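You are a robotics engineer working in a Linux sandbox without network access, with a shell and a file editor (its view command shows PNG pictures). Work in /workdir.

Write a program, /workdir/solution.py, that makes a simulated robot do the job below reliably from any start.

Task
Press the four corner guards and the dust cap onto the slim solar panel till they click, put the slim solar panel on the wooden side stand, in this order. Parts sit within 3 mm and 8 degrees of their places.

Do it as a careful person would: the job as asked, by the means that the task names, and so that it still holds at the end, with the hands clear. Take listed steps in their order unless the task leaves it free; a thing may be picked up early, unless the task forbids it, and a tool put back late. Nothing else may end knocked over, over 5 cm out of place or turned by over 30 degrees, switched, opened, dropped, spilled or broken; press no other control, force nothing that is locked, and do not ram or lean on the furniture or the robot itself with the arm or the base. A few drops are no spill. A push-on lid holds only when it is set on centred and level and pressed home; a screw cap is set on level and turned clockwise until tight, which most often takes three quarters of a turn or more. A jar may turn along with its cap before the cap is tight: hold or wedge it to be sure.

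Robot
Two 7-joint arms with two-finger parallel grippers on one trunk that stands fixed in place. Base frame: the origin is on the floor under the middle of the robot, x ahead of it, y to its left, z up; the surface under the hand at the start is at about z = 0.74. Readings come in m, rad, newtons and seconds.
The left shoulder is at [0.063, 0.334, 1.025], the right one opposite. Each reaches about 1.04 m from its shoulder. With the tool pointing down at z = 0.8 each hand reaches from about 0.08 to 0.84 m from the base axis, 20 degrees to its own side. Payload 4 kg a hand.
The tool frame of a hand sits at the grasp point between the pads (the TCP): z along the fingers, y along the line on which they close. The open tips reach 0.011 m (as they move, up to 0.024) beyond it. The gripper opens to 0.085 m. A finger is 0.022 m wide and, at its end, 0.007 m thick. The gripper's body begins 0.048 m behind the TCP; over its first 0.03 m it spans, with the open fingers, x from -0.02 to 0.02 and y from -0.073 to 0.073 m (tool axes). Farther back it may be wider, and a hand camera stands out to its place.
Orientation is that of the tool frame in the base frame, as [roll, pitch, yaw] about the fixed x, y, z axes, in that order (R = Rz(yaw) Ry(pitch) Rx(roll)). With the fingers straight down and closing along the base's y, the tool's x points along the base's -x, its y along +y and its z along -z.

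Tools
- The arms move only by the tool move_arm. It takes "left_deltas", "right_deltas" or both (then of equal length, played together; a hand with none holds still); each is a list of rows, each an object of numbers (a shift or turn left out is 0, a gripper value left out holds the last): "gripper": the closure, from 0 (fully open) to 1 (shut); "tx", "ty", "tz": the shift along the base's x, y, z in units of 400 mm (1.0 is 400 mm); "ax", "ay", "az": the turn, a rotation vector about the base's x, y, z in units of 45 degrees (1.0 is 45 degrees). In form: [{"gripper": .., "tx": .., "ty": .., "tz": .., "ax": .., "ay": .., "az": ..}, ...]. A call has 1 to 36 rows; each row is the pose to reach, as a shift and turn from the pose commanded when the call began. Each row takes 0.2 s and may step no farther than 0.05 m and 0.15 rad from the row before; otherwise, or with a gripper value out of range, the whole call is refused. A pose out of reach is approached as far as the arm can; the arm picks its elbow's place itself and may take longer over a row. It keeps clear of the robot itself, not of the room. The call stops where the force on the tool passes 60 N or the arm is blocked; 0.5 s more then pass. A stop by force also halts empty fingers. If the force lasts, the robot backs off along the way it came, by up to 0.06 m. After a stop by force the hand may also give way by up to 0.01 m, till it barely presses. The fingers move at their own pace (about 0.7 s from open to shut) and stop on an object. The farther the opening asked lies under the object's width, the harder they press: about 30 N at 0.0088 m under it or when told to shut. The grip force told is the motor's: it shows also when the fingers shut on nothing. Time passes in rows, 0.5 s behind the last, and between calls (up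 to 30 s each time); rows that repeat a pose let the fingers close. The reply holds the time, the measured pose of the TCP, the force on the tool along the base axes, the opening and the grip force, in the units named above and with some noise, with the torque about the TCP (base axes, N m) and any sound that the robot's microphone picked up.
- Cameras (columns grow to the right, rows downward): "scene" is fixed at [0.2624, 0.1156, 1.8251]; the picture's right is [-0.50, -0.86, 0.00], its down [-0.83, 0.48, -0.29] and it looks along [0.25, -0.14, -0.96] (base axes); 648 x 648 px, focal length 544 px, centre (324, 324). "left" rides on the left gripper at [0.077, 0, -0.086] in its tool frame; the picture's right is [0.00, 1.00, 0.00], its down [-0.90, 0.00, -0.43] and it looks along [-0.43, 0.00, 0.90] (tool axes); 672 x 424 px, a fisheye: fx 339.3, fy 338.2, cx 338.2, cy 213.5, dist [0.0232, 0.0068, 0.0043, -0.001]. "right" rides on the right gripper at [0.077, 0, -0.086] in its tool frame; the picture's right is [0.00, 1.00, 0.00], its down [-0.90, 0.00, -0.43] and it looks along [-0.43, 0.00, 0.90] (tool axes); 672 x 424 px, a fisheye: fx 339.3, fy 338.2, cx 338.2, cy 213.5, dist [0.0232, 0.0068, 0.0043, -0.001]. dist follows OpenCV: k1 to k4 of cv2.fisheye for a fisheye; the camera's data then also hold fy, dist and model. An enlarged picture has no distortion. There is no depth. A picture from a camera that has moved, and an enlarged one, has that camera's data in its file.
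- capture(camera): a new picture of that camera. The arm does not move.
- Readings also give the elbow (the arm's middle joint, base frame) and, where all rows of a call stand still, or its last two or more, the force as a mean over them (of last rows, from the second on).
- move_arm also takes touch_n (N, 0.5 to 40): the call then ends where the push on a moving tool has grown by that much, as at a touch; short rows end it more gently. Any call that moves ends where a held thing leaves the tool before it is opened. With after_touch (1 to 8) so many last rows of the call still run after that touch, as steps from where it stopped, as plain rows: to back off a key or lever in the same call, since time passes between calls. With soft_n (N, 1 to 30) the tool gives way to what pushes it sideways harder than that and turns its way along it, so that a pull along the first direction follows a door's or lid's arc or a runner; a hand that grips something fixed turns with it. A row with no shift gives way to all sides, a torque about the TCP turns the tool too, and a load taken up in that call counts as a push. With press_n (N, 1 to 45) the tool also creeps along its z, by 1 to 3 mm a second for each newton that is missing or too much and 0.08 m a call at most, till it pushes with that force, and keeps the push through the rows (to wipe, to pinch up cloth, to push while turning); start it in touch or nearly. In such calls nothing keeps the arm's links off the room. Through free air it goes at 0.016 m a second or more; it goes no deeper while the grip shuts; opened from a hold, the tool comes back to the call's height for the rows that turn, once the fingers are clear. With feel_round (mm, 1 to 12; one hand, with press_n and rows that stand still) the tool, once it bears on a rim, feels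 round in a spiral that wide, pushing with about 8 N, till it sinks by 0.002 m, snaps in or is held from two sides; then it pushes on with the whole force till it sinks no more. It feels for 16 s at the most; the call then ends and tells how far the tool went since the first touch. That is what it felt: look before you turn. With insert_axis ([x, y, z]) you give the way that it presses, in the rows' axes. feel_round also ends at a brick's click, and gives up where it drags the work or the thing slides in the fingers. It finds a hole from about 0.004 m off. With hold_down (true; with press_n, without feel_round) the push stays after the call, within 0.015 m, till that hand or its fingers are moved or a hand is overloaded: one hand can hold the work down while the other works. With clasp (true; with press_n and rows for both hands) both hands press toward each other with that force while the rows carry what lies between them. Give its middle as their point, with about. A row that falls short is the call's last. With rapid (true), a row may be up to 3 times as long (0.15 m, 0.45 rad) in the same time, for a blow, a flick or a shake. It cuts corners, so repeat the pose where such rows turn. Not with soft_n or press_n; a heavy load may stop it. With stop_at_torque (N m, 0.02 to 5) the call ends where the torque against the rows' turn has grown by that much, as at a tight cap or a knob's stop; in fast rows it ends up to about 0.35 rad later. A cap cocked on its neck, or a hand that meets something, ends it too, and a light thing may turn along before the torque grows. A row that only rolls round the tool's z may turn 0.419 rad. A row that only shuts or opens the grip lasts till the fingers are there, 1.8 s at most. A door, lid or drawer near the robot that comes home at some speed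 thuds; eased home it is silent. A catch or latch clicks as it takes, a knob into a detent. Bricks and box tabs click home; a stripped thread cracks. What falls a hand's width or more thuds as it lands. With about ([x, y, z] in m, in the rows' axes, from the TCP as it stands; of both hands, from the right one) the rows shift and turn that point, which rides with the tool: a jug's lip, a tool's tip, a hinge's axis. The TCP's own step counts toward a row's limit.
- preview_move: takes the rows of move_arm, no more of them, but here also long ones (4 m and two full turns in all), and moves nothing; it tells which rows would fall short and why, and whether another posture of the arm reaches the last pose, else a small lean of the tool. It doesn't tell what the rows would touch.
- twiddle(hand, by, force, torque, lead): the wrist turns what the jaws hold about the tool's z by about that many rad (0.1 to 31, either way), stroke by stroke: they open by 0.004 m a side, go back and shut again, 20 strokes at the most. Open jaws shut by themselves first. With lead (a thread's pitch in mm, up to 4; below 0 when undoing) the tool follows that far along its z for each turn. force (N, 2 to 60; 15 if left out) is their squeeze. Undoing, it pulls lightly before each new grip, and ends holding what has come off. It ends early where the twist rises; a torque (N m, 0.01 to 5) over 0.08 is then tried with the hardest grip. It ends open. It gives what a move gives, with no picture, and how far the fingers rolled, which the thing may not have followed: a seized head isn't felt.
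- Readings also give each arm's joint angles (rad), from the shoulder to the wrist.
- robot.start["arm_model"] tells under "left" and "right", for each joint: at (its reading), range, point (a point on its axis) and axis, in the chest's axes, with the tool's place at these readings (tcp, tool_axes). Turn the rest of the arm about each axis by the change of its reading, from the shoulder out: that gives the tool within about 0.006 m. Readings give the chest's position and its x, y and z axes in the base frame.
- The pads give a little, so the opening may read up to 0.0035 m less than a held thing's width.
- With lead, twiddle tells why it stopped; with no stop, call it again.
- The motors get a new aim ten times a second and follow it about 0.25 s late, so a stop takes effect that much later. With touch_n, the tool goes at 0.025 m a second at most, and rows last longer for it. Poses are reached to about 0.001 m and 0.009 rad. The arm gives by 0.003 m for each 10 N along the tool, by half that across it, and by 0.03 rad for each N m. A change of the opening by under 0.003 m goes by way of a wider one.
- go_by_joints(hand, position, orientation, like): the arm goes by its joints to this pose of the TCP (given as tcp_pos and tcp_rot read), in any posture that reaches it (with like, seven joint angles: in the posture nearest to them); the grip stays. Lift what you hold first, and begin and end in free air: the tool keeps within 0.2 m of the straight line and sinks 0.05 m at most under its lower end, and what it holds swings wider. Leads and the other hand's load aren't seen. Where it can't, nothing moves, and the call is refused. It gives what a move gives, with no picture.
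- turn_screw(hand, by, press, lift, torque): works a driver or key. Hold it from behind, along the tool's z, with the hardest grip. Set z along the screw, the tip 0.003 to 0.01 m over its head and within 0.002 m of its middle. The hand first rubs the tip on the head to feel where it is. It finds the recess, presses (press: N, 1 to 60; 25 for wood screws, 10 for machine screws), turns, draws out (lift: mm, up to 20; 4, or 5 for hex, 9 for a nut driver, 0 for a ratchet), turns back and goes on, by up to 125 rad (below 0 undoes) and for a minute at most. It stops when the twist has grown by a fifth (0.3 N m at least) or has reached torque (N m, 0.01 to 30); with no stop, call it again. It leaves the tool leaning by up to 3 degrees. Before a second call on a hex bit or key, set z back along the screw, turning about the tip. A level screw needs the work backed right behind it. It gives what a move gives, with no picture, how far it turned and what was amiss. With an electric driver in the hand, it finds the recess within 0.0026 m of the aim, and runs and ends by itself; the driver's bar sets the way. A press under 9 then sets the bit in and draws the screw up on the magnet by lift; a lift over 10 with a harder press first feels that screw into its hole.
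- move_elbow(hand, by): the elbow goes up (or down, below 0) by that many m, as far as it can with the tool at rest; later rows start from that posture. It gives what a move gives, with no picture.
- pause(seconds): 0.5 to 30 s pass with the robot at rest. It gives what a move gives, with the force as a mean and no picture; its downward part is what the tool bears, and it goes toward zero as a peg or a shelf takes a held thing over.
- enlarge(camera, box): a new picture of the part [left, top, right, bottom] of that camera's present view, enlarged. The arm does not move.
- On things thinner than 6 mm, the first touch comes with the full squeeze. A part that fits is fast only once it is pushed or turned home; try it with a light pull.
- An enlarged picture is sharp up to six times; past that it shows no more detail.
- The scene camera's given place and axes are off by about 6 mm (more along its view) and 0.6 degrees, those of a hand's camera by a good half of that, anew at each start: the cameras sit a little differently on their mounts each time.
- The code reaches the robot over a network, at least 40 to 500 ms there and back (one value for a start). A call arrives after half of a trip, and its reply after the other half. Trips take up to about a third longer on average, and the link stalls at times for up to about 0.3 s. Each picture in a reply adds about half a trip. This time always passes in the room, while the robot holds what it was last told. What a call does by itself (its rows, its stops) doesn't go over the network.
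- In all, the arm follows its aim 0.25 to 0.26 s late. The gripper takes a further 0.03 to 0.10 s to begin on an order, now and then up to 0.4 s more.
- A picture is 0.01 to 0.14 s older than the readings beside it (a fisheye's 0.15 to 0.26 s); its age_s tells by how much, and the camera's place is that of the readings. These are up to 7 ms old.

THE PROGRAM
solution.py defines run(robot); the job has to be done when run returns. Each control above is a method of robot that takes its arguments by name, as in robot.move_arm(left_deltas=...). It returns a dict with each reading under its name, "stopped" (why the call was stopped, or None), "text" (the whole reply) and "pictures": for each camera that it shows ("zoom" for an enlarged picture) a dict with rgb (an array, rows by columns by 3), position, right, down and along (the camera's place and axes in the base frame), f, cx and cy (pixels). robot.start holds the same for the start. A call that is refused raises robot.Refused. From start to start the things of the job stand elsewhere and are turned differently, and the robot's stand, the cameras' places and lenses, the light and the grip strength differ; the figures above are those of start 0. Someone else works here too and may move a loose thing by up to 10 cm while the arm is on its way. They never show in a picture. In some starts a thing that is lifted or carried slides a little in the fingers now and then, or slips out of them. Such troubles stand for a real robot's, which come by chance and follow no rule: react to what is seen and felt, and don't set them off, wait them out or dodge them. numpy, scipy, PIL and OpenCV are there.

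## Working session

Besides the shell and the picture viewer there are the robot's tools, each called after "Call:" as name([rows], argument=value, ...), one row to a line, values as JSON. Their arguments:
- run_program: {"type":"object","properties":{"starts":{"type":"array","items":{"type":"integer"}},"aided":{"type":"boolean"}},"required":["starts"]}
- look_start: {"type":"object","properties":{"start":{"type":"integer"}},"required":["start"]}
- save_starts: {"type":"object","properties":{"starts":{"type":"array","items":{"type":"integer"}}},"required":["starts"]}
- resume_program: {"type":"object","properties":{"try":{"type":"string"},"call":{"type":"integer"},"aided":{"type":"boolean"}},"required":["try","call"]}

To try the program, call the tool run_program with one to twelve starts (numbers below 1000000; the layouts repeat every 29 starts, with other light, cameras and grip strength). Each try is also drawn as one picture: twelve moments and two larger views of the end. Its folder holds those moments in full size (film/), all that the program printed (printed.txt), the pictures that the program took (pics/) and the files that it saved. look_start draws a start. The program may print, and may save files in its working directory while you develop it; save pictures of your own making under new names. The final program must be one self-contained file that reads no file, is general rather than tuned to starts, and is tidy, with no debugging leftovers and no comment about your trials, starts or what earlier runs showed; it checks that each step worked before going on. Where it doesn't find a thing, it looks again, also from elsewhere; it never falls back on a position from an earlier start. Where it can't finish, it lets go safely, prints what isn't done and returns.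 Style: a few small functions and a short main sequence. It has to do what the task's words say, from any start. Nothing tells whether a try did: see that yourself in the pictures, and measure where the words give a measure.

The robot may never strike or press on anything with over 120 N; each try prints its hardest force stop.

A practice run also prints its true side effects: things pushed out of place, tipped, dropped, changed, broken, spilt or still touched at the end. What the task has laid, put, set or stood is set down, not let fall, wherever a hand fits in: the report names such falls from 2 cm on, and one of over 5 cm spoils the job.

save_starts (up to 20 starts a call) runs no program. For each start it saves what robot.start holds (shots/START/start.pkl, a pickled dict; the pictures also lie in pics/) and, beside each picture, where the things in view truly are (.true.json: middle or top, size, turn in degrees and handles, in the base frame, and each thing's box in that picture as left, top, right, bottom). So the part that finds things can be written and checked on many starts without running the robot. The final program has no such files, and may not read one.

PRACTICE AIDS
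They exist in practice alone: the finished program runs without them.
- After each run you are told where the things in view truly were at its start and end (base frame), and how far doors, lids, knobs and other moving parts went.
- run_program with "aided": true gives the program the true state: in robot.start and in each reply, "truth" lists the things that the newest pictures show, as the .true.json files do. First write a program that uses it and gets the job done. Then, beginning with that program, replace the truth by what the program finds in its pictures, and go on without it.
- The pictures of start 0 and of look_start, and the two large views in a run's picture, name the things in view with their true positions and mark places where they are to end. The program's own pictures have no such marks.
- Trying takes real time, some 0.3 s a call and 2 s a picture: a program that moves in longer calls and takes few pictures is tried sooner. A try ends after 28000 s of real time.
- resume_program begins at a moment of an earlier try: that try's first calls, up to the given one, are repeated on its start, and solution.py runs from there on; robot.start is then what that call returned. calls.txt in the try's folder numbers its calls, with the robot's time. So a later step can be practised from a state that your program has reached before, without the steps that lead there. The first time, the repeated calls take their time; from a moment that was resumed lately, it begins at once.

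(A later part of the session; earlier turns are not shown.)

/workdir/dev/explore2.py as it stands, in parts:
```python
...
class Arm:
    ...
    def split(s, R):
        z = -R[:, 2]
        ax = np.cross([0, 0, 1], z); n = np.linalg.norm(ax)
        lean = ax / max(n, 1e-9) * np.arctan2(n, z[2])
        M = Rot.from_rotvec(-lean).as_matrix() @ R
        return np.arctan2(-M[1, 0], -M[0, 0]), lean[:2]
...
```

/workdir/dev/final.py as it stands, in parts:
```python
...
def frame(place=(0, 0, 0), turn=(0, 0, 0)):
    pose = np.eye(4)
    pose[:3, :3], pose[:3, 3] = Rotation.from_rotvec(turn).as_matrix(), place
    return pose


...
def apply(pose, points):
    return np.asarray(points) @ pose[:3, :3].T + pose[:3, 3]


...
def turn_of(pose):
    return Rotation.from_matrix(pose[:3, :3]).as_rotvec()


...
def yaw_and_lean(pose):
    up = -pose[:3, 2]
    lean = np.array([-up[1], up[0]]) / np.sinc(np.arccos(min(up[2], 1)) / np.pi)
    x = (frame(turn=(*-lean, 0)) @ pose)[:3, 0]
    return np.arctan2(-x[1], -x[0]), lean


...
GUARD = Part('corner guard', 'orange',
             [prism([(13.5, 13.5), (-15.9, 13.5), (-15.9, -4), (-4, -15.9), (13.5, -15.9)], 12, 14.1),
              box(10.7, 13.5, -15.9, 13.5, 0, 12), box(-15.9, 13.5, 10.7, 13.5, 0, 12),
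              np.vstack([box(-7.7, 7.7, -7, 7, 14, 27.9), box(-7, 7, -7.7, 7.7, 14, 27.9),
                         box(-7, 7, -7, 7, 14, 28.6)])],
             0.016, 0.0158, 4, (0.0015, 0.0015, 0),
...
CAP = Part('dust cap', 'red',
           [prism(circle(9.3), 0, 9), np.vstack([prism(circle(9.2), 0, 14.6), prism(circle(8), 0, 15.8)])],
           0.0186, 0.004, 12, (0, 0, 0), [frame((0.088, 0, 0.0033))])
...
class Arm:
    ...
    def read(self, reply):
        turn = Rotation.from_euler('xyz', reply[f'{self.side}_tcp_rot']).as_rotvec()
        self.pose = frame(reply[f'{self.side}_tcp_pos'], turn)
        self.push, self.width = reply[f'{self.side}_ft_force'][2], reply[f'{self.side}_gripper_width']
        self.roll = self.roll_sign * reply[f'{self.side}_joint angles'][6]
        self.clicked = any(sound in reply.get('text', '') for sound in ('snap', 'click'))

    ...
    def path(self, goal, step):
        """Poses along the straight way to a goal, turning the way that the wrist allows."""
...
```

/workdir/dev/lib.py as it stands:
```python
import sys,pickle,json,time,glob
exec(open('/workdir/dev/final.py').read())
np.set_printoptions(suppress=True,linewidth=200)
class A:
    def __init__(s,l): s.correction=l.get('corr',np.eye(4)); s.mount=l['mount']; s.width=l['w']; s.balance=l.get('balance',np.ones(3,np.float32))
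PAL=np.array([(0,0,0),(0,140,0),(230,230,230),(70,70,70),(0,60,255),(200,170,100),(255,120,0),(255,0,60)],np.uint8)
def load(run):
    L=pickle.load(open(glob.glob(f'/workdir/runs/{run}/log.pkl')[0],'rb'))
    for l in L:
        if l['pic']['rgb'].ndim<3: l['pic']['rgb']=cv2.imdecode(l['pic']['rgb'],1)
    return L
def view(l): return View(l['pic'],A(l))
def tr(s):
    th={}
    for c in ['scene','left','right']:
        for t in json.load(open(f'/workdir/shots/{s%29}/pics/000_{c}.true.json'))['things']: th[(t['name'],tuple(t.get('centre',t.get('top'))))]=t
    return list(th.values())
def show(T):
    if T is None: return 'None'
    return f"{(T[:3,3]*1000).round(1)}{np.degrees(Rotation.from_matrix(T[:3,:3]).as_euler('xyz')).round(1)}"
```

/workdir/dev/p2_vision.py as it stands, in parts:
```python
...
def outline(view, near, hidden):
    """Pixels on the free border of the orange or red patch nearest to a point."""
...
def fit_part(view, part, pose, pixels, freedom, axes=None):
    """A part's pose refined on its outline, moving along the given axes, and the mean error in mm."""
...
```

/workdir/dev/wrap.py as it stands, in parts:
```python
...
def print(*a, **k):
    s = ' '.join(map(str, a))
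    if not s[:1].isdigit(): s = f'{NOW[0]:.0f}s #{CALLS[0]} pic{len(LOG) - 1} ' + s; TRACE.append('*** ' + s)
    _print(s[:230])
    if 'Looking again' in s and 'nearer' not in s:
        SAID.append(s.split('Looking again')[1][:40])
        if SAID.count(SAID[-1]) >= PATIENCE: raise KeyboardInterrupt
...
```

View /workdir/v/m.png

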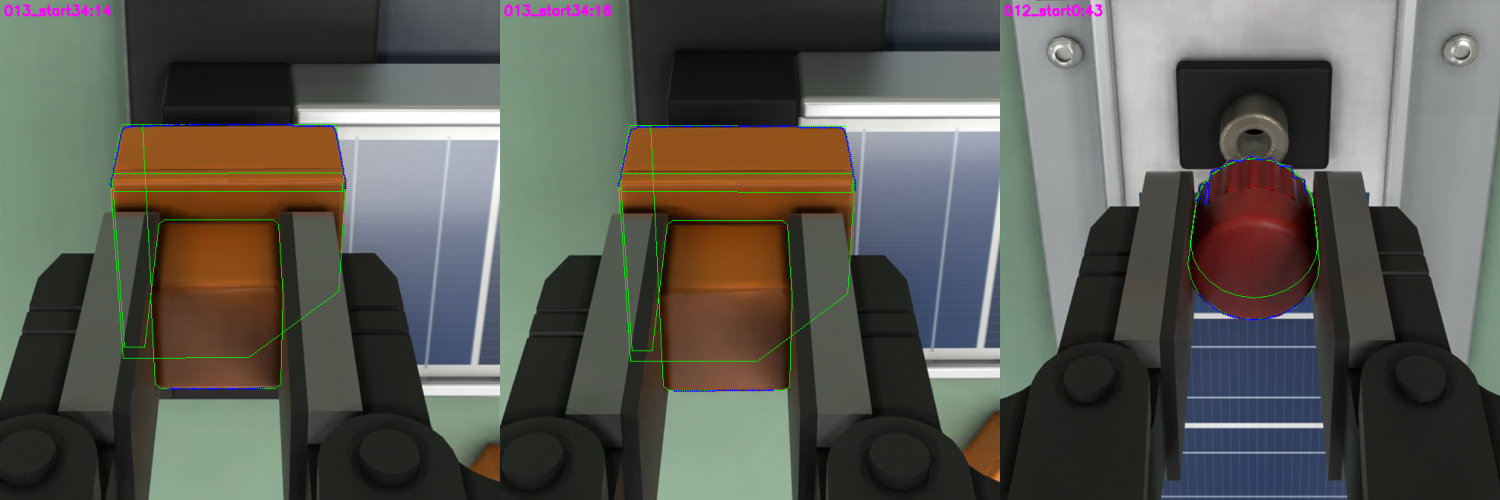

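```bash
cd /workdir && cat > dev/t11.py <<'E'
exec(open('dev/lib.py').read())
import os
if not os.path.exists('/tmp/hand.pkl') or len(sys.argv)>1:
    D=[]
    for f in sorted(glob.glob('runs/01[2-9]_*/log.pkl')):
        r=f.split('/')[1]; L=load(r)
        D+=[(r,i,l) for i,l in enumerate(L) if 'check_grasp' in l['tag'] and 'locate_part' in L[i-1]['tag']+L[i-2]['tag']]
    pickle.dump(D,open('/tmp/hand.pkl','wb'))
D=pickle.load(open('/tmp/hand.pkl','rb')); R={}
for r,i,l in D:
    v=view(l); part=GUARD if 'guard' in l['load'][0] else CAP; g=l['load'][1]
    px=outline(v,apply(l['pose']@inv(g),(0,0,.012)),l['parts']); ax=v.tool@frame((0,0,.018)); p0=v.tool@inv(g); o=[]
    for fr in ((3,.5,3,.5,5,.5),(3,.5,3,0,0,0)):
        pose,e=fit_part(v,part,p0,px,fr,ax); d=inv(ax)@pose@inv(p0)@ax
        tip=(v.tool[:3,:3].T@(apply(pose,(0,0,.003))-apply(p0,(0,0,.003))))*1000
        o.append(f'{tip.round(1)} {np.degrees(turn_of(d))[1]:.1f} e{e:.2f}')
    k=int(round(np.degrees(yaw_and_lean(g)[0])/90))%4 if part is GUARD else 'cap'
    R.setdefault(str(k),[]).append(f'{r[4:]}:{i} {l["side"][0]} '+' | '.join(o))
for k in sorted(R): print(k); print('\n'.join(R[k]))
E
python3 dev/t11.py
```

```text
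0
start0:40 l [ 1.   0.2 -1.3] -1.0 e0.09 | [ 0.7  0.3 -0.1] 0.0 e0.13
start2:23 l [-0.  -0.5 -0.2] -1.1 e0.07 | [ 0.2 -0.5 -0. ] -0.0 e0.08
start30:25 r [0.  1.  3.6] 0.2 e0.05 | [-0.   1.   3.5] -0.0 e0.05
start32:28 r [ 0.8  1.  -1. ] -1.1 e0.08 | [ 0.8  1.2 -0.4] -0.0 e0.10
start32:31 r [ 0.4  1.  -0.2] -1.6 e0.06 | [0.7 1.  0. ] -0.0 e0.08
start33:23 r [ 0.6  0.7 -0.4] -0.9 e0.06 | [ 0.9  0.7 -0.3] -0.0 e0.09
start34:22 r [ 0.6  0.4 -0.1] -0.8 e0.06 | [0.8 0.5 0. ] -0.0 e0.07
start35:14 l [ 0.5  1.  -1. ] -0.8 e0.07 | [ 0.4  1.1 -0.4] 0.0 e0.09
start36:20 r [ 0.3 -0.4 -0.6] -0.7 e0.07 | [ 0.2 -0.3  0.1] 0.0 e0.08
start36:23 r [ 1.3  1.2 -0.1] -0.5 e0.05 | [ 1.4  1.2 -0.1] -0.0 e0.05
start38:20 l [ 1.3 -0.   0. ] -0.6 e0.06 | [ 1.4 -0.   0.1] 0.0 e0.08
start45:24 l [ 0.4  0.1 -0.4] -0.5 e0.07 | [ 0.5  0.2 -0.2] -0.0 e0.07
start45:35 l [-0.   1.  -0.5] -1.4 e0.05 | [ 0.2  1.  -0.2] 0.0 e0.06
1
start2:14 l [-0.1  0.1 -0.1] -0.6 e0.06 | [0.  0.1 0. ] 0.0 e0.07
start2:17 l [-0.2 -0.4 -0.4] -0.6 e0.05 | [-0.  -0.5 -0.4] 0.0 e0.06
start30:16 l [ 0.4  0.3 -0.3] -0.9 e0.07 | [ 0.5  0.3 -0.1] 0.0 e0.09
start32:22 l [-0.4  0.7  1.1] 0.7 e0.06 | [-0.6  0.7  1.1] 0.0 e0.08
start33:14 l [ 0.2 -0.4  0.2] -0.6 e0.07 | [ 0.2 -0.5  0.3] -0.0 e0.07
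start33:17 l [-0.3 -0.6 -0. ] -0.8 e0.06 | [-0.2 -0.6  0.1] -0.0 e0.07
start34:19 l [-1.4 -0.4 -0.3] -1.2 e0.05 | [-1.1 -0.4 -0.2] -0.0 e0.07
start36:17 l [ 0.3  0.4 -0.8] -0.6 e0.07 | [ 0.5  0.3 -0.7] 0.0 e0.09
start38:14 l [ 1.1  0.  -0.6] -0.8 e0.07 | [ 1.3 -0.  -0.5] -0.0 e0.08
2
start0:23 l [ 0.7  0.9 -0.3] 0.6 e0.07 | [ 0.8  0.9 -0.7] 0.0 e0.08
start0:26 l [-0.3  0.6  0.7] 1.6 e0.10 | [-0.4  0.6  0.7] 0.0 e0.10
start0:29 l [-0.1  0.2  0.3] 1.1 e0.07 | [ 0.1  0.2 -0.3] 0.0 e0.09
start2:20 l [ 0.5 -1.6 -0. ] 1.0 e0.07 | [ 0.7 -1.6 -0.5] -0.0 e0.07
start30:22 r [-0.   0.1  2.8] 0.2 e0.06 | [0.  0.1 2.7] 0.0 e0.07
start32:25 l [0.6 0.3 0.7] 2.3 e0.08 | [0.5 0.3 0.6] 0.0 e0.09
start33:20 r [ 0.6 -0.3  0.3] 1.3 e0.06 | [ 0.7 -0.2 -0.3] 0.0 e0.10
start34:14 l [-0.4 -0.8  1.2] 3.5 e0.07 | [ 0.2 -0.8 -0.5] -0.0 e0.14
start35:17 l [-0.7  0.9  1. ] 1.7 e0.08 | [-0.8  0.9  1. ] -0.0 e0.09
start35:20 l [ 1.5 -1.   0.4] 2.1 e0.07 | [ 1.8 -0.9 -0.7] 0.0 e0.10
start35:23 l [ 1.1 -0.5  0.3] 2.3 e0.06 | [ 1.  -0.4  0.2] 0.0 e0.09
start36:14 l [ 0.5 -0.5  0.3] 2.3 e0.08 | [ 0.9 -0.4 -0.9] 0.0 e0.14
3
start30:19 l [-0.2 -1.9  3.8] 0.7 e0.08 | [-0.2 -1.9  3.8] 0.0 e0.09
start32:13 l [-0.5 -0.1  0.7] -0.0 e0.06 | [-0.5 -0.1  0.8] 0.0 e0.07
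start34:25 r [-0.7 -0.3  1.3] 1.2 e0.10 | [-0.8 -0.4  1.3] -0.0 e0.12
start38:17 l [1.8 0.4 0.5] 2.8 e0.09 | [1.7 0.4 0.3] 0.0 e0.11
start38:23 r [0.9 0.5 1.4] 2.5 e0.10 | [0.7 0.5 1.3] -0.0 e0.11
start45:26 l [-0.7  1.   0.8] 1.3 e0.06 | [-0.3  1.   0.2] -0.0 e0.07
start45:38 l [-0.1  0.8  0.3] 0.7 e0.07 | [ 0.1  0.8 -0.1] 0.0 e0.08
start45:41 r [ 0.2 -1.2  0.4] 2.1 e0.07 | [ 0.1 -1.3  0.4] 0.0 e0.14
cap
start0:43 r [-0.1  0.2 -0.3] -6.8 e0.29 | [-0.9  0.2  1.3] 0.0 e0.32
start2:26 l [-0.1 -0.3  0.1] -3.0 e0.12 | [-0.3 -0.3  0.6] 0.0 e0.13
start30:28 r [-0.4  0.3 -0.5] -5.8 e0.32 | [-0.9  0.3  0.6] 0.0 e0.33
start32:33 l [-1.7  0.9  2.6] 0.7 e0.13 | [-1.4  1.   2. ] -0.0 e0.14
start32:42 r [ 1.3  2.2 -0.1] -2.9 e0.17 | [1.1 2.2 0.4] -0.0 e0.17
start33:26 l [-0.1 -0.9 -0.4] -3.5 e0.12 | [-0.4 -0.9  0.3] 0.0 e0.13
start34:27 l [-0.4 -1.2 -0.3] -2.6 e0.11 | [-1.  -1.2  0.6] -0.0 e0.12
start34:36 r [-0.2 -1.   0.4] -3.7 e0.16 | [-0.5 -1.   1.1] 0.0 e0.17
start35:26 l [0.3 1.2 0.5] -3.3 e0.12 | [-0.   1.2  1.2] -0.0 e0.12
start36:26 l [ 0.3 -1.2  0.1] -4.2 e0.13 | [-0.1 -1.2  1. ] -0.0 e0.15
start38:26 l [ 0.7 -0.8 -0.5] -6.9 e0.23 | [-0.1 -0.7  1.2] -0.0 e0.26
start45:44 l [ 0.2 -0.  -0.7] -4.4 e0.17 | [-0.2 -0.   0.2] 0.0 e0.18
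```

```bash
cd /workdir && cat > dev/press.py <<'E'
import re,sys,glob,numpy as np
for f in sorted(sum((glob.glob(f'runs/{a}/trace.txt') for a in sys.argv[1:]),[])):
    rows=[];out=[]
    for l in open(f):
        if 'fit_part' in l: rows=[]
        m=re.search(r'mv . \d+ \[(.*?)\] \[.*?\] F \[(.*?)\]',l)
        if m: rows.append([*map(float,m[1].split()),*map(float,m[2].split(',')),'snap' in l])
        if ' press ' in l:
            R=np.array(rows); z=R[:,2]-R[-1,2]; F=R[:,5]; lat=np.hypot(R[:,3],R[:,4])
            if 'False' in l: out.append('FAIL'); continue
            hi=(z>5.5)&(z<13); k=R[:,6].argmax()
            out.append(f"{l.split()[3][0]} {F[hi].max():.0f}@{z[hi][F[hi].argmax()]:.0f} s{F[:k+1].max():.0f}@{z[k]:.1f} l{lat.max():.0f}")
    print(f.split('/')[1][4:],' | '.join(out))
E
python3 dev/press.py '01[23]*'
```

```text
start0 c 1@10 s4@0.0 l2 | c -0@11 s3@0.0 l3 | c 0@10 s2@0.0 l1 | c 2@9 s3@-0.1 l2 | d 0@9 s13@0.2 l7
start2 c 1@6 s1@0.0 l2 | c 1@9 s5@0.0 l3 | c 0@8 s2@0.2 l6 | c 1@8 s4@0.1 l3 | d 0@6 s9@0.0 l5
start30 c 1@9 s3@0.0 l2 | c 0@8 s4@0.0 l2 | c 0@9 s2@0.0 l3 | c 2@9 s3@0.0 l4 | d 0@9 s12@0.0 l4
start32 c 2@11 s4@0.0 l4 | c 1@9 s3@0.2 l3 | c 6@10 s6@0.3 l2 | c 1@6 s3@0.0 l3 | d 2@7 s7@0.0 l3
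start33 c 3@8 s3@0.0 l3 | c 0@6 s3@0.0 l3 | c 1@9 s4@0.0 l2 | c 1@10 s2@0.0 l2 | d 1@9 s9@0.0 l2
start34 FAIL | c 1@9 s3@0.1 l3 | c 0@6 s2@0.1 l2 | c 1@9 s1@0.4 l2 | c 0@6 s3@0.0 l2 | d 1@9 s10@0.0 l4
start35 c 4@10 s5@0.0 l3 | c 1@9 s2@0.0 l3 | c 1@9 s3@0.0 l1 | c 2@10 s2@0.0 l1 | d 0@10 s8@0.0 l4
start36 c 0@9 s2@0.0 l3 | c 3@10 s4@0.0 l3 | c 1@9 s2@0.0 l3 | c 1@9 s3@0.0 l3 | d 2@7 s10@0.1 l5
start38 c 3@9 s4@0.0 l2 | c 0@9 s3@0.0 l3 | c 4@10 s4@0.3 l4 | c 0@6 s2@0.0 l3 | d 1@6 s13@0.2 l5
start45 c 5@9 s5@0.0 l2 | c 2@9 s3@0.0 l2 | c 1@9 s3@0.0 l3 | c 2@10 s5@0.0 l4 | d 2@6 s10@0.1 l4
```

```bash
cd /workdir && cat dev/build.sh && wc -l dev/p*.py dev/wrap.py && cat dev/p1_geometry.py
```

```text
#!/bin/bash
cd /workdir
{ cat dev/p1_geometry.py; echo; echo; cat dev/p2_vision.py dev/p3_motion.py dev/p4_job.py; } | cat -s | python3 -c "
import sys,re
s=sys.stdin.read()
s=re.sub(r'\n+(?=(def |class |# -----))', '\n\n\n', s)
s=re.sub(r'(# -----[^\n]*)\n+', r'\1\n\n', s)
sys.stdout.write(s)" > dev/final.py
if [ "$1" = final ]; then cp dev/final.py solution.py; else cat dev/final.py dev/wrap.py > solution.py; fi
python3 -c "import ast;ast.parse(open('solution.py').read())" && wc -l solution.py
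  206 dev/p1_geometry.py
  251 dev/p2_vision.py
  114 dev/p3_motion.py
  297 dev/p4_job.py
   13 dev/press.py
   73 dev/wrap.py
  954 total
"""Press four corner guards and a dust cap onto a slim solar panel, then lay it on the wooden stand.

The hand cameras find everything. Each is calibrated on the panel before its hand does fine work.
The panel is assembled on the two rubber pads of the fixture, which bear its corners.
Poses are 4 x 4 matrices in metres; the outlines of things are written in millimetres.
"""
from collections import namedtuple
from itertools import product

import cv2
import numpy as np
from numpy.linalg import inv, norm
from scipy.optimize import least_squares
from scipy.spatial import ConvexHull
from scipy.spatial.transform import Rotation

MM = 0.001
TABLE = 0.74
SHELF = TABLE + 0.024       # top of the rubber pads, and of the wooden stand
THICKNESS = 0.016           # of the panel; its pose lies in the middle of its upper face
OVER_PARTS = TABLE + 0.04   # the panel passes over all else at this height
OVER_PANEL = TABLE + 0.07   # and so do fingertips and small parts at this one
REACH = 0.718               # from shoulder to wrist
WRIST = 0.31                # from wrist to TCP


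class Retry(Exception):
    """A step did not go as planned."""


# ---------------------------------------------------------------- geometry

def frame(place=(0, 0, 0), turn=(0, 0, 0)):
    pose = np.eye(4)
    pose[:3, :3], pose[:3, 3] = Rotation.from_rotvec(turn).as_matrix(), place
    return pose


def flat(place, yaw):
    return frame(place, (0, 0, yaw))


def apply(pose, points):
    return np.asarray(points) @ pose[:3, :3].T + pose[:3, 3]


def raised(pose, by):
    return frame((0, 0, by)) @ pose


def turn_of(pose):
    return Rotation.from_matrix(pose[:3, :3]).as_rotvec()


def heading(pose):
    return np.arctan2(pose[1, 0], pose[0, 0])


def gap(a, b):
    """Distance and angle between two poses."""
    return norm((a - b)[:3, 3]), norm(turn_of(a @ inv(b)))


def wrap(angle):
    return (angle + np.pi) % (2 * np.pi) - np.pi


def hand_pose(place, yaw, lean=(0, 0)):
    """Fingers down, turned by yaw, then leaned by a level rotation vector."""
    return frame(place, (*lean, 0)) @ flat((0, 0, 0), yaw) @ frame(turn=(0, np.pi, 0))


def yaw_and_lean(pose):
    up = -pose[:3, 2]
    lean = np.array([-up[1], up[0]]) / np.sinc(np.arccos(min(up[2], 1)) / np.pi)
    x = (frame(turn=(*-lean, 0)) @ pose)[:3, 0]
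    return np.arctan2(-x[1], -x[0]), lean


def adjust(misfit, freedom, tolerance):
    """Robust fit of small motions. freedom: the expected mm and degrees along each motion's axes."""
    freedom = np.ravel(freedom)
    free = np.flatnonzero(freedom)

    def motions(x):
        steps = np.bincount(free, x, len(freedom)).reshape(-1, 6)
        return [frame(s[:3] * MM, np.radians(s[3:])) for s in steps]

    def errors(x):
        e = misfit(*motions(x))
        robust = np.sign(e) * tolerance * np.sqrt(np.log1p((e / tolerance) ** 2))
        return np.r_[robust, 0.06 * np.sqrt(len(e)) * x / freedom[free]]

    best = motions(least_squares(errors, np.zeros(len(free)), max_nfev=25, ftol=1e-4).x)
    return best, np.abs(misfit(*best))


# ---------------------------------------------------------------- shapes

def prism(outline, bottom, top):
    return np.array([(x, y, z) for x, y in outline for z in (bottom, top)]) * MM


def box(x0, x1, y0, y1, bottom, top):
    return prism([(x0, y0), (x1, y0), (x1, y1), (x0, y1)], bottom, top)


def circle(radius, count=24):
    angles = np.linspace(0, 2 * np.pi, count, endpoint=False)
    return radius * np.c_[np.cos(angles), np.sin(angles)]


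def mirrored(x0, x1, y0, y1):
    return [(s * x0, s * x1, t * y0, t * y1) for s, t in product((-1, 1), repeat=2)]


def placed(pose, shape):
    return [apply(pose, piece) for piece in shape]


def separation(a, b):
    """At least this much room lies between two convex hulls."""
    return max((p.points @ q.equations[:, :3].T + q.equations[:, 3]).min(0).max() for p, q in ((a, b), (b, a)))


def tip_reach(width):
    """How far the fingertips stand beyond the TCP at this opening."""
    return np.sqrt(0.05715 ** 2 - (width / 2 - 0.0052) ** 2) - 0.033


def gripper_shape(width):
    """Convex pieces in the tool frame."""
    tip, half = tip_reach(width) / MM, width / 2 / MM
    pieces = [box(-24, 24, -36, 36, -62, -48)]
    for s in (-1, 1):
        pieces += [box(-11, 11, s * half, s * (half + 7), tip - 38, tip),
                   box(-11, 11, s * half, s * (half + 14), tip - 45, tip - 8),
                   np.vstack([box(-19, 19, s * (half - 2), s * (half + 30), tip - 45, tip - 36),
                              box(-20, 20, s * 8, s * 73, -62, -58)])]
    return pieces


WRIST_SHAPE = [box(20, 100, -22, 22, -112, -64), box(0, 90, -48, 48, -190, -140), prism(circle(50, 8), -330, -80)]

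# The origin of a part lies under it, on the axis of its pin or bore. A guard's walls face +x and +y.
# hold: height of the fingertips on it; lead: offset from which its walls slide up to the panel's corner.
Part = namedtuple('Part', 'name colour shape width hold turns lead seats')
GUARD = Part('corner guard', 'orange',
             [prism([(13.5, 13.5), (-15.9, 13.5), (-15.9, -4), (-4, -15.9), (13.5, -15.9)], 12, 14.1),
              box(10.7, 13.5, -15.9, 13.5, 0, 12), box(-15.9, 13.5, 10.7, 13.5, 0, 12),
              np.vstack([box(-7.7, 7.7, -7, 7, 14, 27.9), box(-7, 7, -7.7, 7.7, 14, 27.9),
                         box(-7, 7, -7, 7, 14, 28.6)])],
             0.016, 0.0158, 4, (0.0015, 0.0015, 0),
             [flat((0.13 * u, 0.019 * v, -0.0117), np.arctan2(v, u) - np.pi / 4)
              for u, v in product((-1, 1), repeat=2)])
CAP = Part('dust cap', 'red',
           [prism(circle(9.3), 0, 9), np.vstack([prism(circle(9.2), 0, 14.6), prism(circle(8), 0, 15.8)])],
           0.0186, 0.004, 12, (0, 0, 0), [frame((0.088, 0, 0.0033))])
PANEL = Part('solar panel', 'blue', [box(-143, 143, -29, 29, -16, 0)], 0.058, -0.0135, 2, None, [])

LOOSE_SHAPE = [np.vstack([prism(circle(24, 8), 0, 15), prism(circle(15, 8), 0, 30)])]

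# A pattern is a thing seen from above: (weight, colours, rectangles). The panel's connector is at its +x end.
PANEL_PATTERN = [(0.25, 'blue', [(-115, 68, -20, 20)]),
                 (0.25, 'dark orange', mirrored(121, 139, 10, 28)),
                 (0.15, 'dark red', [(78, 98, -13, 13)]),
                 (0.15, 'pale orange', mirrored(121, 137, 0, 7)),
                 (0.2, 'pale', [(102, 116, -26, 26), (-114, 114, 24, 28), (-114, 114, -28, -24)])]
Furniture = namedtuple('Furniture', 'name least_score shape pattern')
FIXTURE = Furniture('fixture', 0.6, [box(s * 108, s * 152, -45, 45, -24, 0) for s in (-1, 1)],
                    [(0.35, 'dark', mirrored(112, 148, 34, 43)),
                     (0.2, 'dark orange', mirrored(122, 148, 10, 34)),
                     (0.25, 'pale blue', mirrored(0, 105, 0, 40)),
                     (0.2, 'green pale', mirrored(153, 165, 0, 44) + mirrored(108, 152, 47, 60))])
STAND = Furniture('stand', 0.8, [box(-160, 160, -80, 80, -24, 0)],
                  [(0.5, 'wood', mirrored(0, 153, 55, 73) + mirrored(125, 153, 40, 73)),
                   (0.5, 'green pale dark', mirrored(0, 157, 77, 97) + mirrored(157, 187, 0, 77))])
LEAFLET = Furniture('leaflet', 0.7, [np.vstack([box(-5, 195, -215, 215, 0, 5), box(135, 195, -215, 215, 260, 270)])],
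                    [(0.45, 'pale', [(4, 18, -205, 205)]),
                     (0.35, 'green', [(-16, -4, -205, 205)]),
                     (0.2, 'green', [(-5, 15, 222, 240), (-5, 15, -240, -222)])])


def panel_edges():
    """Points on the panel's dark-to-bright edges, the way across them, and the dark side's height."""
    rows = []

    def line(start, end, across, step, count=8):
        rows.extend((*p, -1, *across, 0, step) for p in np.linspace(start, end, count))

    for s in (-1, 1):
        line((-113, 22.2 * s), (66, 22.2 * s), (0, s), 0, 30)
        line((79, 14 * s), (97, 14 * s), (0, s), 3)
        line((-23.55 + 93.95 * s, -19), (-23.55 + 93.95 * s, 19), (s, 0), 0, 12)
        line((88 + 11 * s, -11), (88 + 11 * s, 11), (s, 0), 3)
        for e in (-1, 1):
            line((120 * e, 11 * s), (120 * e, 23 * s), (-e, 0), 1)
            line((122 * e, 9 * s), (134 * e, 9 * s), (0, -s), 1)
            rows.extend((130 * e + 3.65 * x, 19 * s + 3.65 * y, 0, x, y, 0, 0) for x, y in circle(1, 12))
    rows = np.array(rows)
    return rows[:, :3] * MM, rows[:, 3:6], rows[:, 6] * MM


PANEL_EDGES = panel_edges()
```

```bash
cd /workdir && cat dev/p2_vision.py
```

```text
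# ---------------------------------------------------------------- vision

COLOURS = 'unseen green pale dark blue wood orange red'.split()
MAT = np.array([130, 165, 140], np.float32)


def camera_pose(picture):
    axes = np.array([picture[key] for key in ('right', 'down', 'along')]).T
    return frame(picture['position'], Rotation.from_matrix(axes).as_rotvec())


def excess(rgb, a, b):
    return (rgb[..., a] - rgb[..., b]) / (rgb[..., a] + rgb[..., b] + 20)


class View:
    """An enlarged picture of a hand camera, balanced on the green mat."""

    def __init__(self, picture, arm):
        self.f, self.centre = picture['f'], np.array([picture['cx'], picture['cy']]) - 0.5
        self.given = camera_pose(picture)
        self.pose = self.given @ arm.correction
        self.tool = self.given @ inv(arm.mount)
        self.gripper = placed(self.tool, gripper_shape(arm.width))
        rgb = picture['rgb'].astype(np.float32)
        mat = (excess(rgb, 1, 0) > 0.04) & (excess(rgb, 1, 2) > 0.02) & (rgb[..., 1] > 70)
        if mat.mean() > 0.15:
            arm.balance = MAT / np.median(rgb[mat], axis=0)
        self.rgb = rgb * arm.balance

    def project(self, points, pose=None):
        local = apply(inv(self.pose if pose is None else pose), points)
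        return local[..., :2] / np.maximum(local[..., 2:], 0.001) * self.f + self.centre

    def pixel_size(self, points):
        return (points - self.pose[:3, 3]) @ self.pose[:3, 2] / self.f

    def covered(self, pieces=(), margin=0.001):
        """Where the gripper or these convex pieces fill the picture."""
        mask = np.zeros(self.rgb.shape[:2], np.uint8)
        for piece in [*self.gripper, *pieces]:
            hull = cv2.convexHull(np.clip(self.project(piece), -9999, 9999).astype(np.int32))
            cv2.fillConvexPoly(mask, hull, 1)
            cv2.polylines(mask, [hull], True, 1, int(np.clip(2 * margin / self.pixel_size(piece[0]), 1, 99)))
        return mask > 0

    def colours(self, hidden=()):
        """For each pixel its place in COLOURS."""
        rgb = cv2.GaussianBlur(self.rgb, (0, 0), 0.8)
        warm, yellow = excess(rgb, 0, 1), excess(rgb, 1, 2)
        tests = {'unseen': self.covered(hidden, 0.004),
                 'red': (warm > 0.16) & (yellow < 0.16),
                 'orange': warm > 0.17,
                 'blue': (excess(rgb, 2, 0) > 0.13) & (yellow < -0.05),
                 'green': (warm < -0.06) & (yellow > 0.02) & (rgb[..., 1] > 70),
                 'dark': rgb.max(2) < 95,
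                 'wood': yellow > 0.13}
        return np.select(list(tests.values()), [COLOURS.index(c) for c in tests], COLOURS.index('pale')).astype(np.uint8)


def sample(image, pixels, outside, interpolation=cv2.INTER_LINEAR):
    pixels = pixels.astype(np.float32)
    return cv2.remap(image, pixels[..., 0], pixels[..., 1], interpolation, borderValue=outside)


def colour_map(views, centre, radius, cell, hidden=()):
    """The colours in the level plane round centre, each from the nearest camera that sees it."""
    steps = np.arange(-radius, radius, cell)
    points = np.stack(np.meshgrid(steps, steps, [0], indexing='ij'), -1)[:, :, 0] + centre
    colours, nearest = np.zeros(points.shape[:2], np.uint8), np.full(points.shape[:2], np.inf)
    for view in views:
        seen = sample(view.colours(hidden), view.project(points), 0, cv2.INTER_NEAREST)
        distance = np.where(seen > 0, norm(points - view.pose[:3, 3], axis=2), np.inf)
        colours, nearest = np.where(distance < nearest, seen, colours), np.minimum(distance, nearest)
    return points, colours


def among(colours, names):
    return np.isin(colours, [COLOURS.index(name) for name in names.split()])


def pattern_scores(colours, pattern, yaw, cell):
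    steps = np.arange(-int(0.245 / cell), int(0.245 / cell) + 1) * cell / MM
    x, y = np.meshgrid(steps, steps, indexing='ij')
    u, v = x * np.cos(yaw) + y * np.sin(yaw), y * np.cos(yaw) - x * np.sin(yaw)
    scores = 0
    for weight, names, rectangles in pattern:
        inside = np.any([((u - a) * (u - b) <= 0) & ((v - c) * (v - d) <= 0) for a, b, c, d in rectangles], 0)
        kernel = (weight * inside / max(inside.sum(), 1)).astype(np.float32)
        scores = scores + cv2.filter2D(among(colours, names).astype(np.float32), -1, kernel,
                                       borderType=cv2.BORDER_CONSTANT)
    return scores


def find_pattern(views, pattern, centre, radius, span=np.pi, yaw=0):
    """The level pose, at the height of centre, where a pattern fits best, and its score from 0 to 1."""
    for cell, step in ((0.005, 0.09), (0.002, 0.02)):
        points, colours = colour_map(views, centre, radius + 0.25, cell)
        allowed = norm(points - centre, axis=2) < radius
        found = []
        for angle in yaw + np.arange(-span, span, step):
            scores = cv2.blur(pattern_scores(colours, pattern, angle, cell), (3, 3)) * allowed
            found.append((scores.max(), angle, points.reshape(-1, 3)[scores.argmax()]))
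        score, yaw, centre = max(found, key=lambda f: f[0])
        radius, span = 0.012, 0.08
    return flat(centre, yaw), score


def find_furniture(views, thing, centre, radius, span=np.pi / 2):
    pose, score = find_pattern(views, thing.pattern, centre, radius, span)
    if score < thing.least_score:
        raise Retry(f'the {thing.name} is not in sight')
    return pose


def find_blobs(views, part, centre, radius, hidden):
    """The places on the table round centre that show the colour and rough size of a part."""
    cell, size = 0.002, np.ptp(np.vstack(part.shape), axis=0)[0] ** 2
    points, colours = colour_map(views, (*centre, TABLE + 0.014), radius, cell, hidden)
    count, blobs = cv2.connectedComponents(among(colours, 'orange red').astype(np.uint8))
    places = []
    for blob in (blobs == i for i in range(1, count)):
        if 0.35 < blob.sum() * cell ** 2 / size < 4 and among(colours[blob], part.colour).mean() > 0.5:
            place = np.array([*points[blob].mean(0)[:2], TABLE])
            if norm(place[:2] - centre) < radius and all(norm(place - other) > 0.025 for other in places):
                places.append(place)
    return places


def match_edges(view, pose, reach):
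    """Looks across each of the panel's edges for its rise in brightness, up to reach mm off."""
    points, across, steps = PANEL_EDGES
    from_dark_side = ((apply(inv(pose), view.pose[:3, 3]) - points) * across).sum(1) < 0
    points = points + np.outer(steps * from_dark_side, (0, 0, 1))
    at, ahead, aside = (view.project(apply(pose, points + MM * d)) for d in (0, across, np.cross(across, (0, 0, 1))))
    normal = (aside - at)[:, ::-1] * (1, -1) / norm(aside - at, axis=1)[:, None]
    normal *= np.sign(((ahead - at) * normal).sum(1))[:, None]
    size = np.abs(view.pixel_size(apply(pose, points))) / MM
    ramp = np.linspace(-1, 1, 41)
    offsets = ramp * np.maximum(reach / size, 3)[:, None]
    path = at[:, None] + offsets[..., None] * normal[:, None]
    blur = max(0.7, reach / np.median(size) / 12)
    grey = cv2.GaussianBlur(view.rgb[..., 0] ** 2, (0, 0), blur)
    grey[view.covered() | (excess(view.rgb, 0, 1) > 0.14)] = np.nan
    rise = np.subtract(*(sample(grey, path + s * blur * normal[:, None], np.nan) for s in (1.5, -1.5)))
    visible = np.isfinite(rise).all(1)
    rise = np.nan_to_num(rise)
    best = (rise * (1 - 0.4 * ramp ** 2)).argmax(1)[:, None]
    peak = np.take_along_axis(rise, best, 1)
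    weight = np.maximum(rise - 0.6 * peak, 0) * (abs(offsets - np.take_along_axis(offsets, best, 1)) < 2.5 * blur) + 1e-9
    pixels = at + normal * np.average(offsets, 1, weight)[:, None]
    found = visible & (peak[:, 0] > 500) & (abs(ramp[best[:, 0]]) < 1)

    def misfit(panel, camera=None):
        return ((view.project(apply(panel, points[found]), camera) - pixels[found]) * normal[found]).sum(1) * size[found]

    return misfit, visible, found


def fit_panel(view, pose, freedom, reaches=(6, 5, 3, 2, 1)):
    """The panel's pose refined on its edges, and the share of its sides or ends that is where it should be."""
    for reach in reaches:
        misfit, visible, found = match_edges(view, pose, reach)
        if found.sum() < 25:
            return pose, 0
        (motion,), errors = adjust(lambda m: misfit(pose @ m), freedom, reach / 4)
        pose = pose @ motion
    found[found] = errors < max(0.5, view.pixel_size(pose[:3, 3]) / MM)
    return pose, min((found & facing).sum() / max((visible & facing).sum(), 10) for facing in abs(PANEL_EDGES[1].T[:2]) > 0.8)


def resting(pose):
    """The panel's pose with its lower end on the table or the shelf, and level unless it clearly is not."""
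    if abs(pose[2, 0]) < 0.03 and abs(pose[2, 1]) < 0.06:
        pose = flat(pose[:3, 3], heading(pose))
    low = pose[2, 3] - THICKNESS - 0.14 * abs(pose[2, 0])
    return raised(pose, min((TABLE + 0.002 - low, SHELF - low), key=abs))


def find_panel(view, near):
    """The panel's pose as this view shows it, whichever way round it lies, on the table or higher."""
    guesses = [find_pattern([view], PANEL_PATTERN, (*near[:2, 3], z + THICKNESS), 0.03, 0.2, heading(near) + flip)[0]
               for z, flip in product((TABLE + 0.002, SHELF), (0, np.pi))]
    pose, share = max((fit_panel(view, guess, (20, 20, 20, 3, 10, 10)) for guess in [near, *guesses]), key=lambda f: f[1])
    if share < 0.7:
        raise Retry('the panel is not where it was seen')
    return pose


def camera_correction(views, poses):
    """The change to the camera's mount by which all views agree on the resting panel, and the panel's pose."""
    misfits, panel = [match_edges(view, pose, 1)[0] for view, pose in zip(views, poses)], resting(poses[0])
    (motion, correction), errors = adjust(
        lambda m, c: np.concatenate([misfit(panel @ m, view.given @ c) for view, misfit in zip(views, misfits)]),
        [(500, 500, 0, 0, 0, 500), (50, 50, 50, 5, 5, 5)], 3)
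    if np.median(errors) > 0.35:
        raise Retry('the views of the panel disagree')
    return correction, panel @ motion


def outline(view, near, hidden):
    """Pixels on the free border of the orange or red patch nearest to a point."""
    rgb = cv2.GaussianBlur(view.rgb, (0, 0), 1)
    patch = (excess(rgb, 0, 1) > 0.06) & (excess(rgb, 0, 2) > 0.12)
    borders = [c for c in cv2.findContours(patch.astype(np.uint8), cv2.RETR_EXTERNAL, cv2.CHAIN_APPROX_NONE)[0] if len(c) > 200]
    if not borders:
        return np.empty((0, 2))
    border = max(borders, key=lambda c: cv2.pointPolygonTest(c, tuple(view.project(near)), True))[:, 0]
    inner = (border > 2).all(1) & (border < np.array(patch.shape[::-1]) - 3).all(1)
    border = border[inner & ~view.covered(hidden)[border[:, 1], border[:, 0]]]
    return border[::len(border) // 200 + 1].astype(float)


def outline_misfit(view, shape, pose, pixels):
    """How many mm the pixels lie outside the outline of a shape."""
    distances = []
    for piece in shape:
        corners = view.project(apply(pose, piece))
        hull = corners[cv2.convexHull(corners.astype(np.float32), returnPoints=False)[:, 0]]
        sides = np.roll(hull, -1, 0) - hull
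        normals = sides[:, ::-1] * (1, -1) / (norm(sides, axis=1)[:, None] + 1e-9)
        distances.append((pixels @ normals.T - (hull * normals).sum(1)).max(1))
    return (np.min(distances, 0) + 0.5) * view.pixel_size(pose[:3, 3]) / MM


def fit_part(view, part, pose, pixels, freedom, axes=None):
    """A part's pose refined on its outline, moving along the given axes, and the mean error in mm."""
    if len(pixels) < 30:
        return pose, np.inf
    axes = pose if axes is None else axes
    for tolerance in (3, 0.5):
        relative = inv(axes) @ pose
        (motion,), errors = adjust(lambda m: outline_misfit(view, part.shape, axes @ m @ relative, pixels), freedom, tolerance)
        pose = axes @ motion @ relative
    return pose, errors.mean()


def find_part(view, part, near, hidden):
    """The pose of a part that stands upright on the table."""
    pixels = outline(view, near + (0, 0, 0.014), hidden)
    if len(pixels):
        ray = view.pose[:3, :3] @ (*(pixels.mean(0) - view.centre) / view.f, 1)
        place = view.pose[:3, 3] + ray * (TABLE + 0.014 - view.pose[2, 3]) / ray[2] - (0, 0, 0.014)
        yaws = np.arange(0, 2 * np.pi, np.pi / 4) if part is GUARD else [0]
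        fits = [fit_part(view, part, flat(place, yaw), pixels, (20, 20, 0, 0, 0, 90 * (part is GUARD))) for yaw in yaws]
        pose, error = min(fits, key=lambda f: f[1])
        if error < 0.5:
            return pose
    raise Retry(f'no upright {part.name} where one was seen')
```

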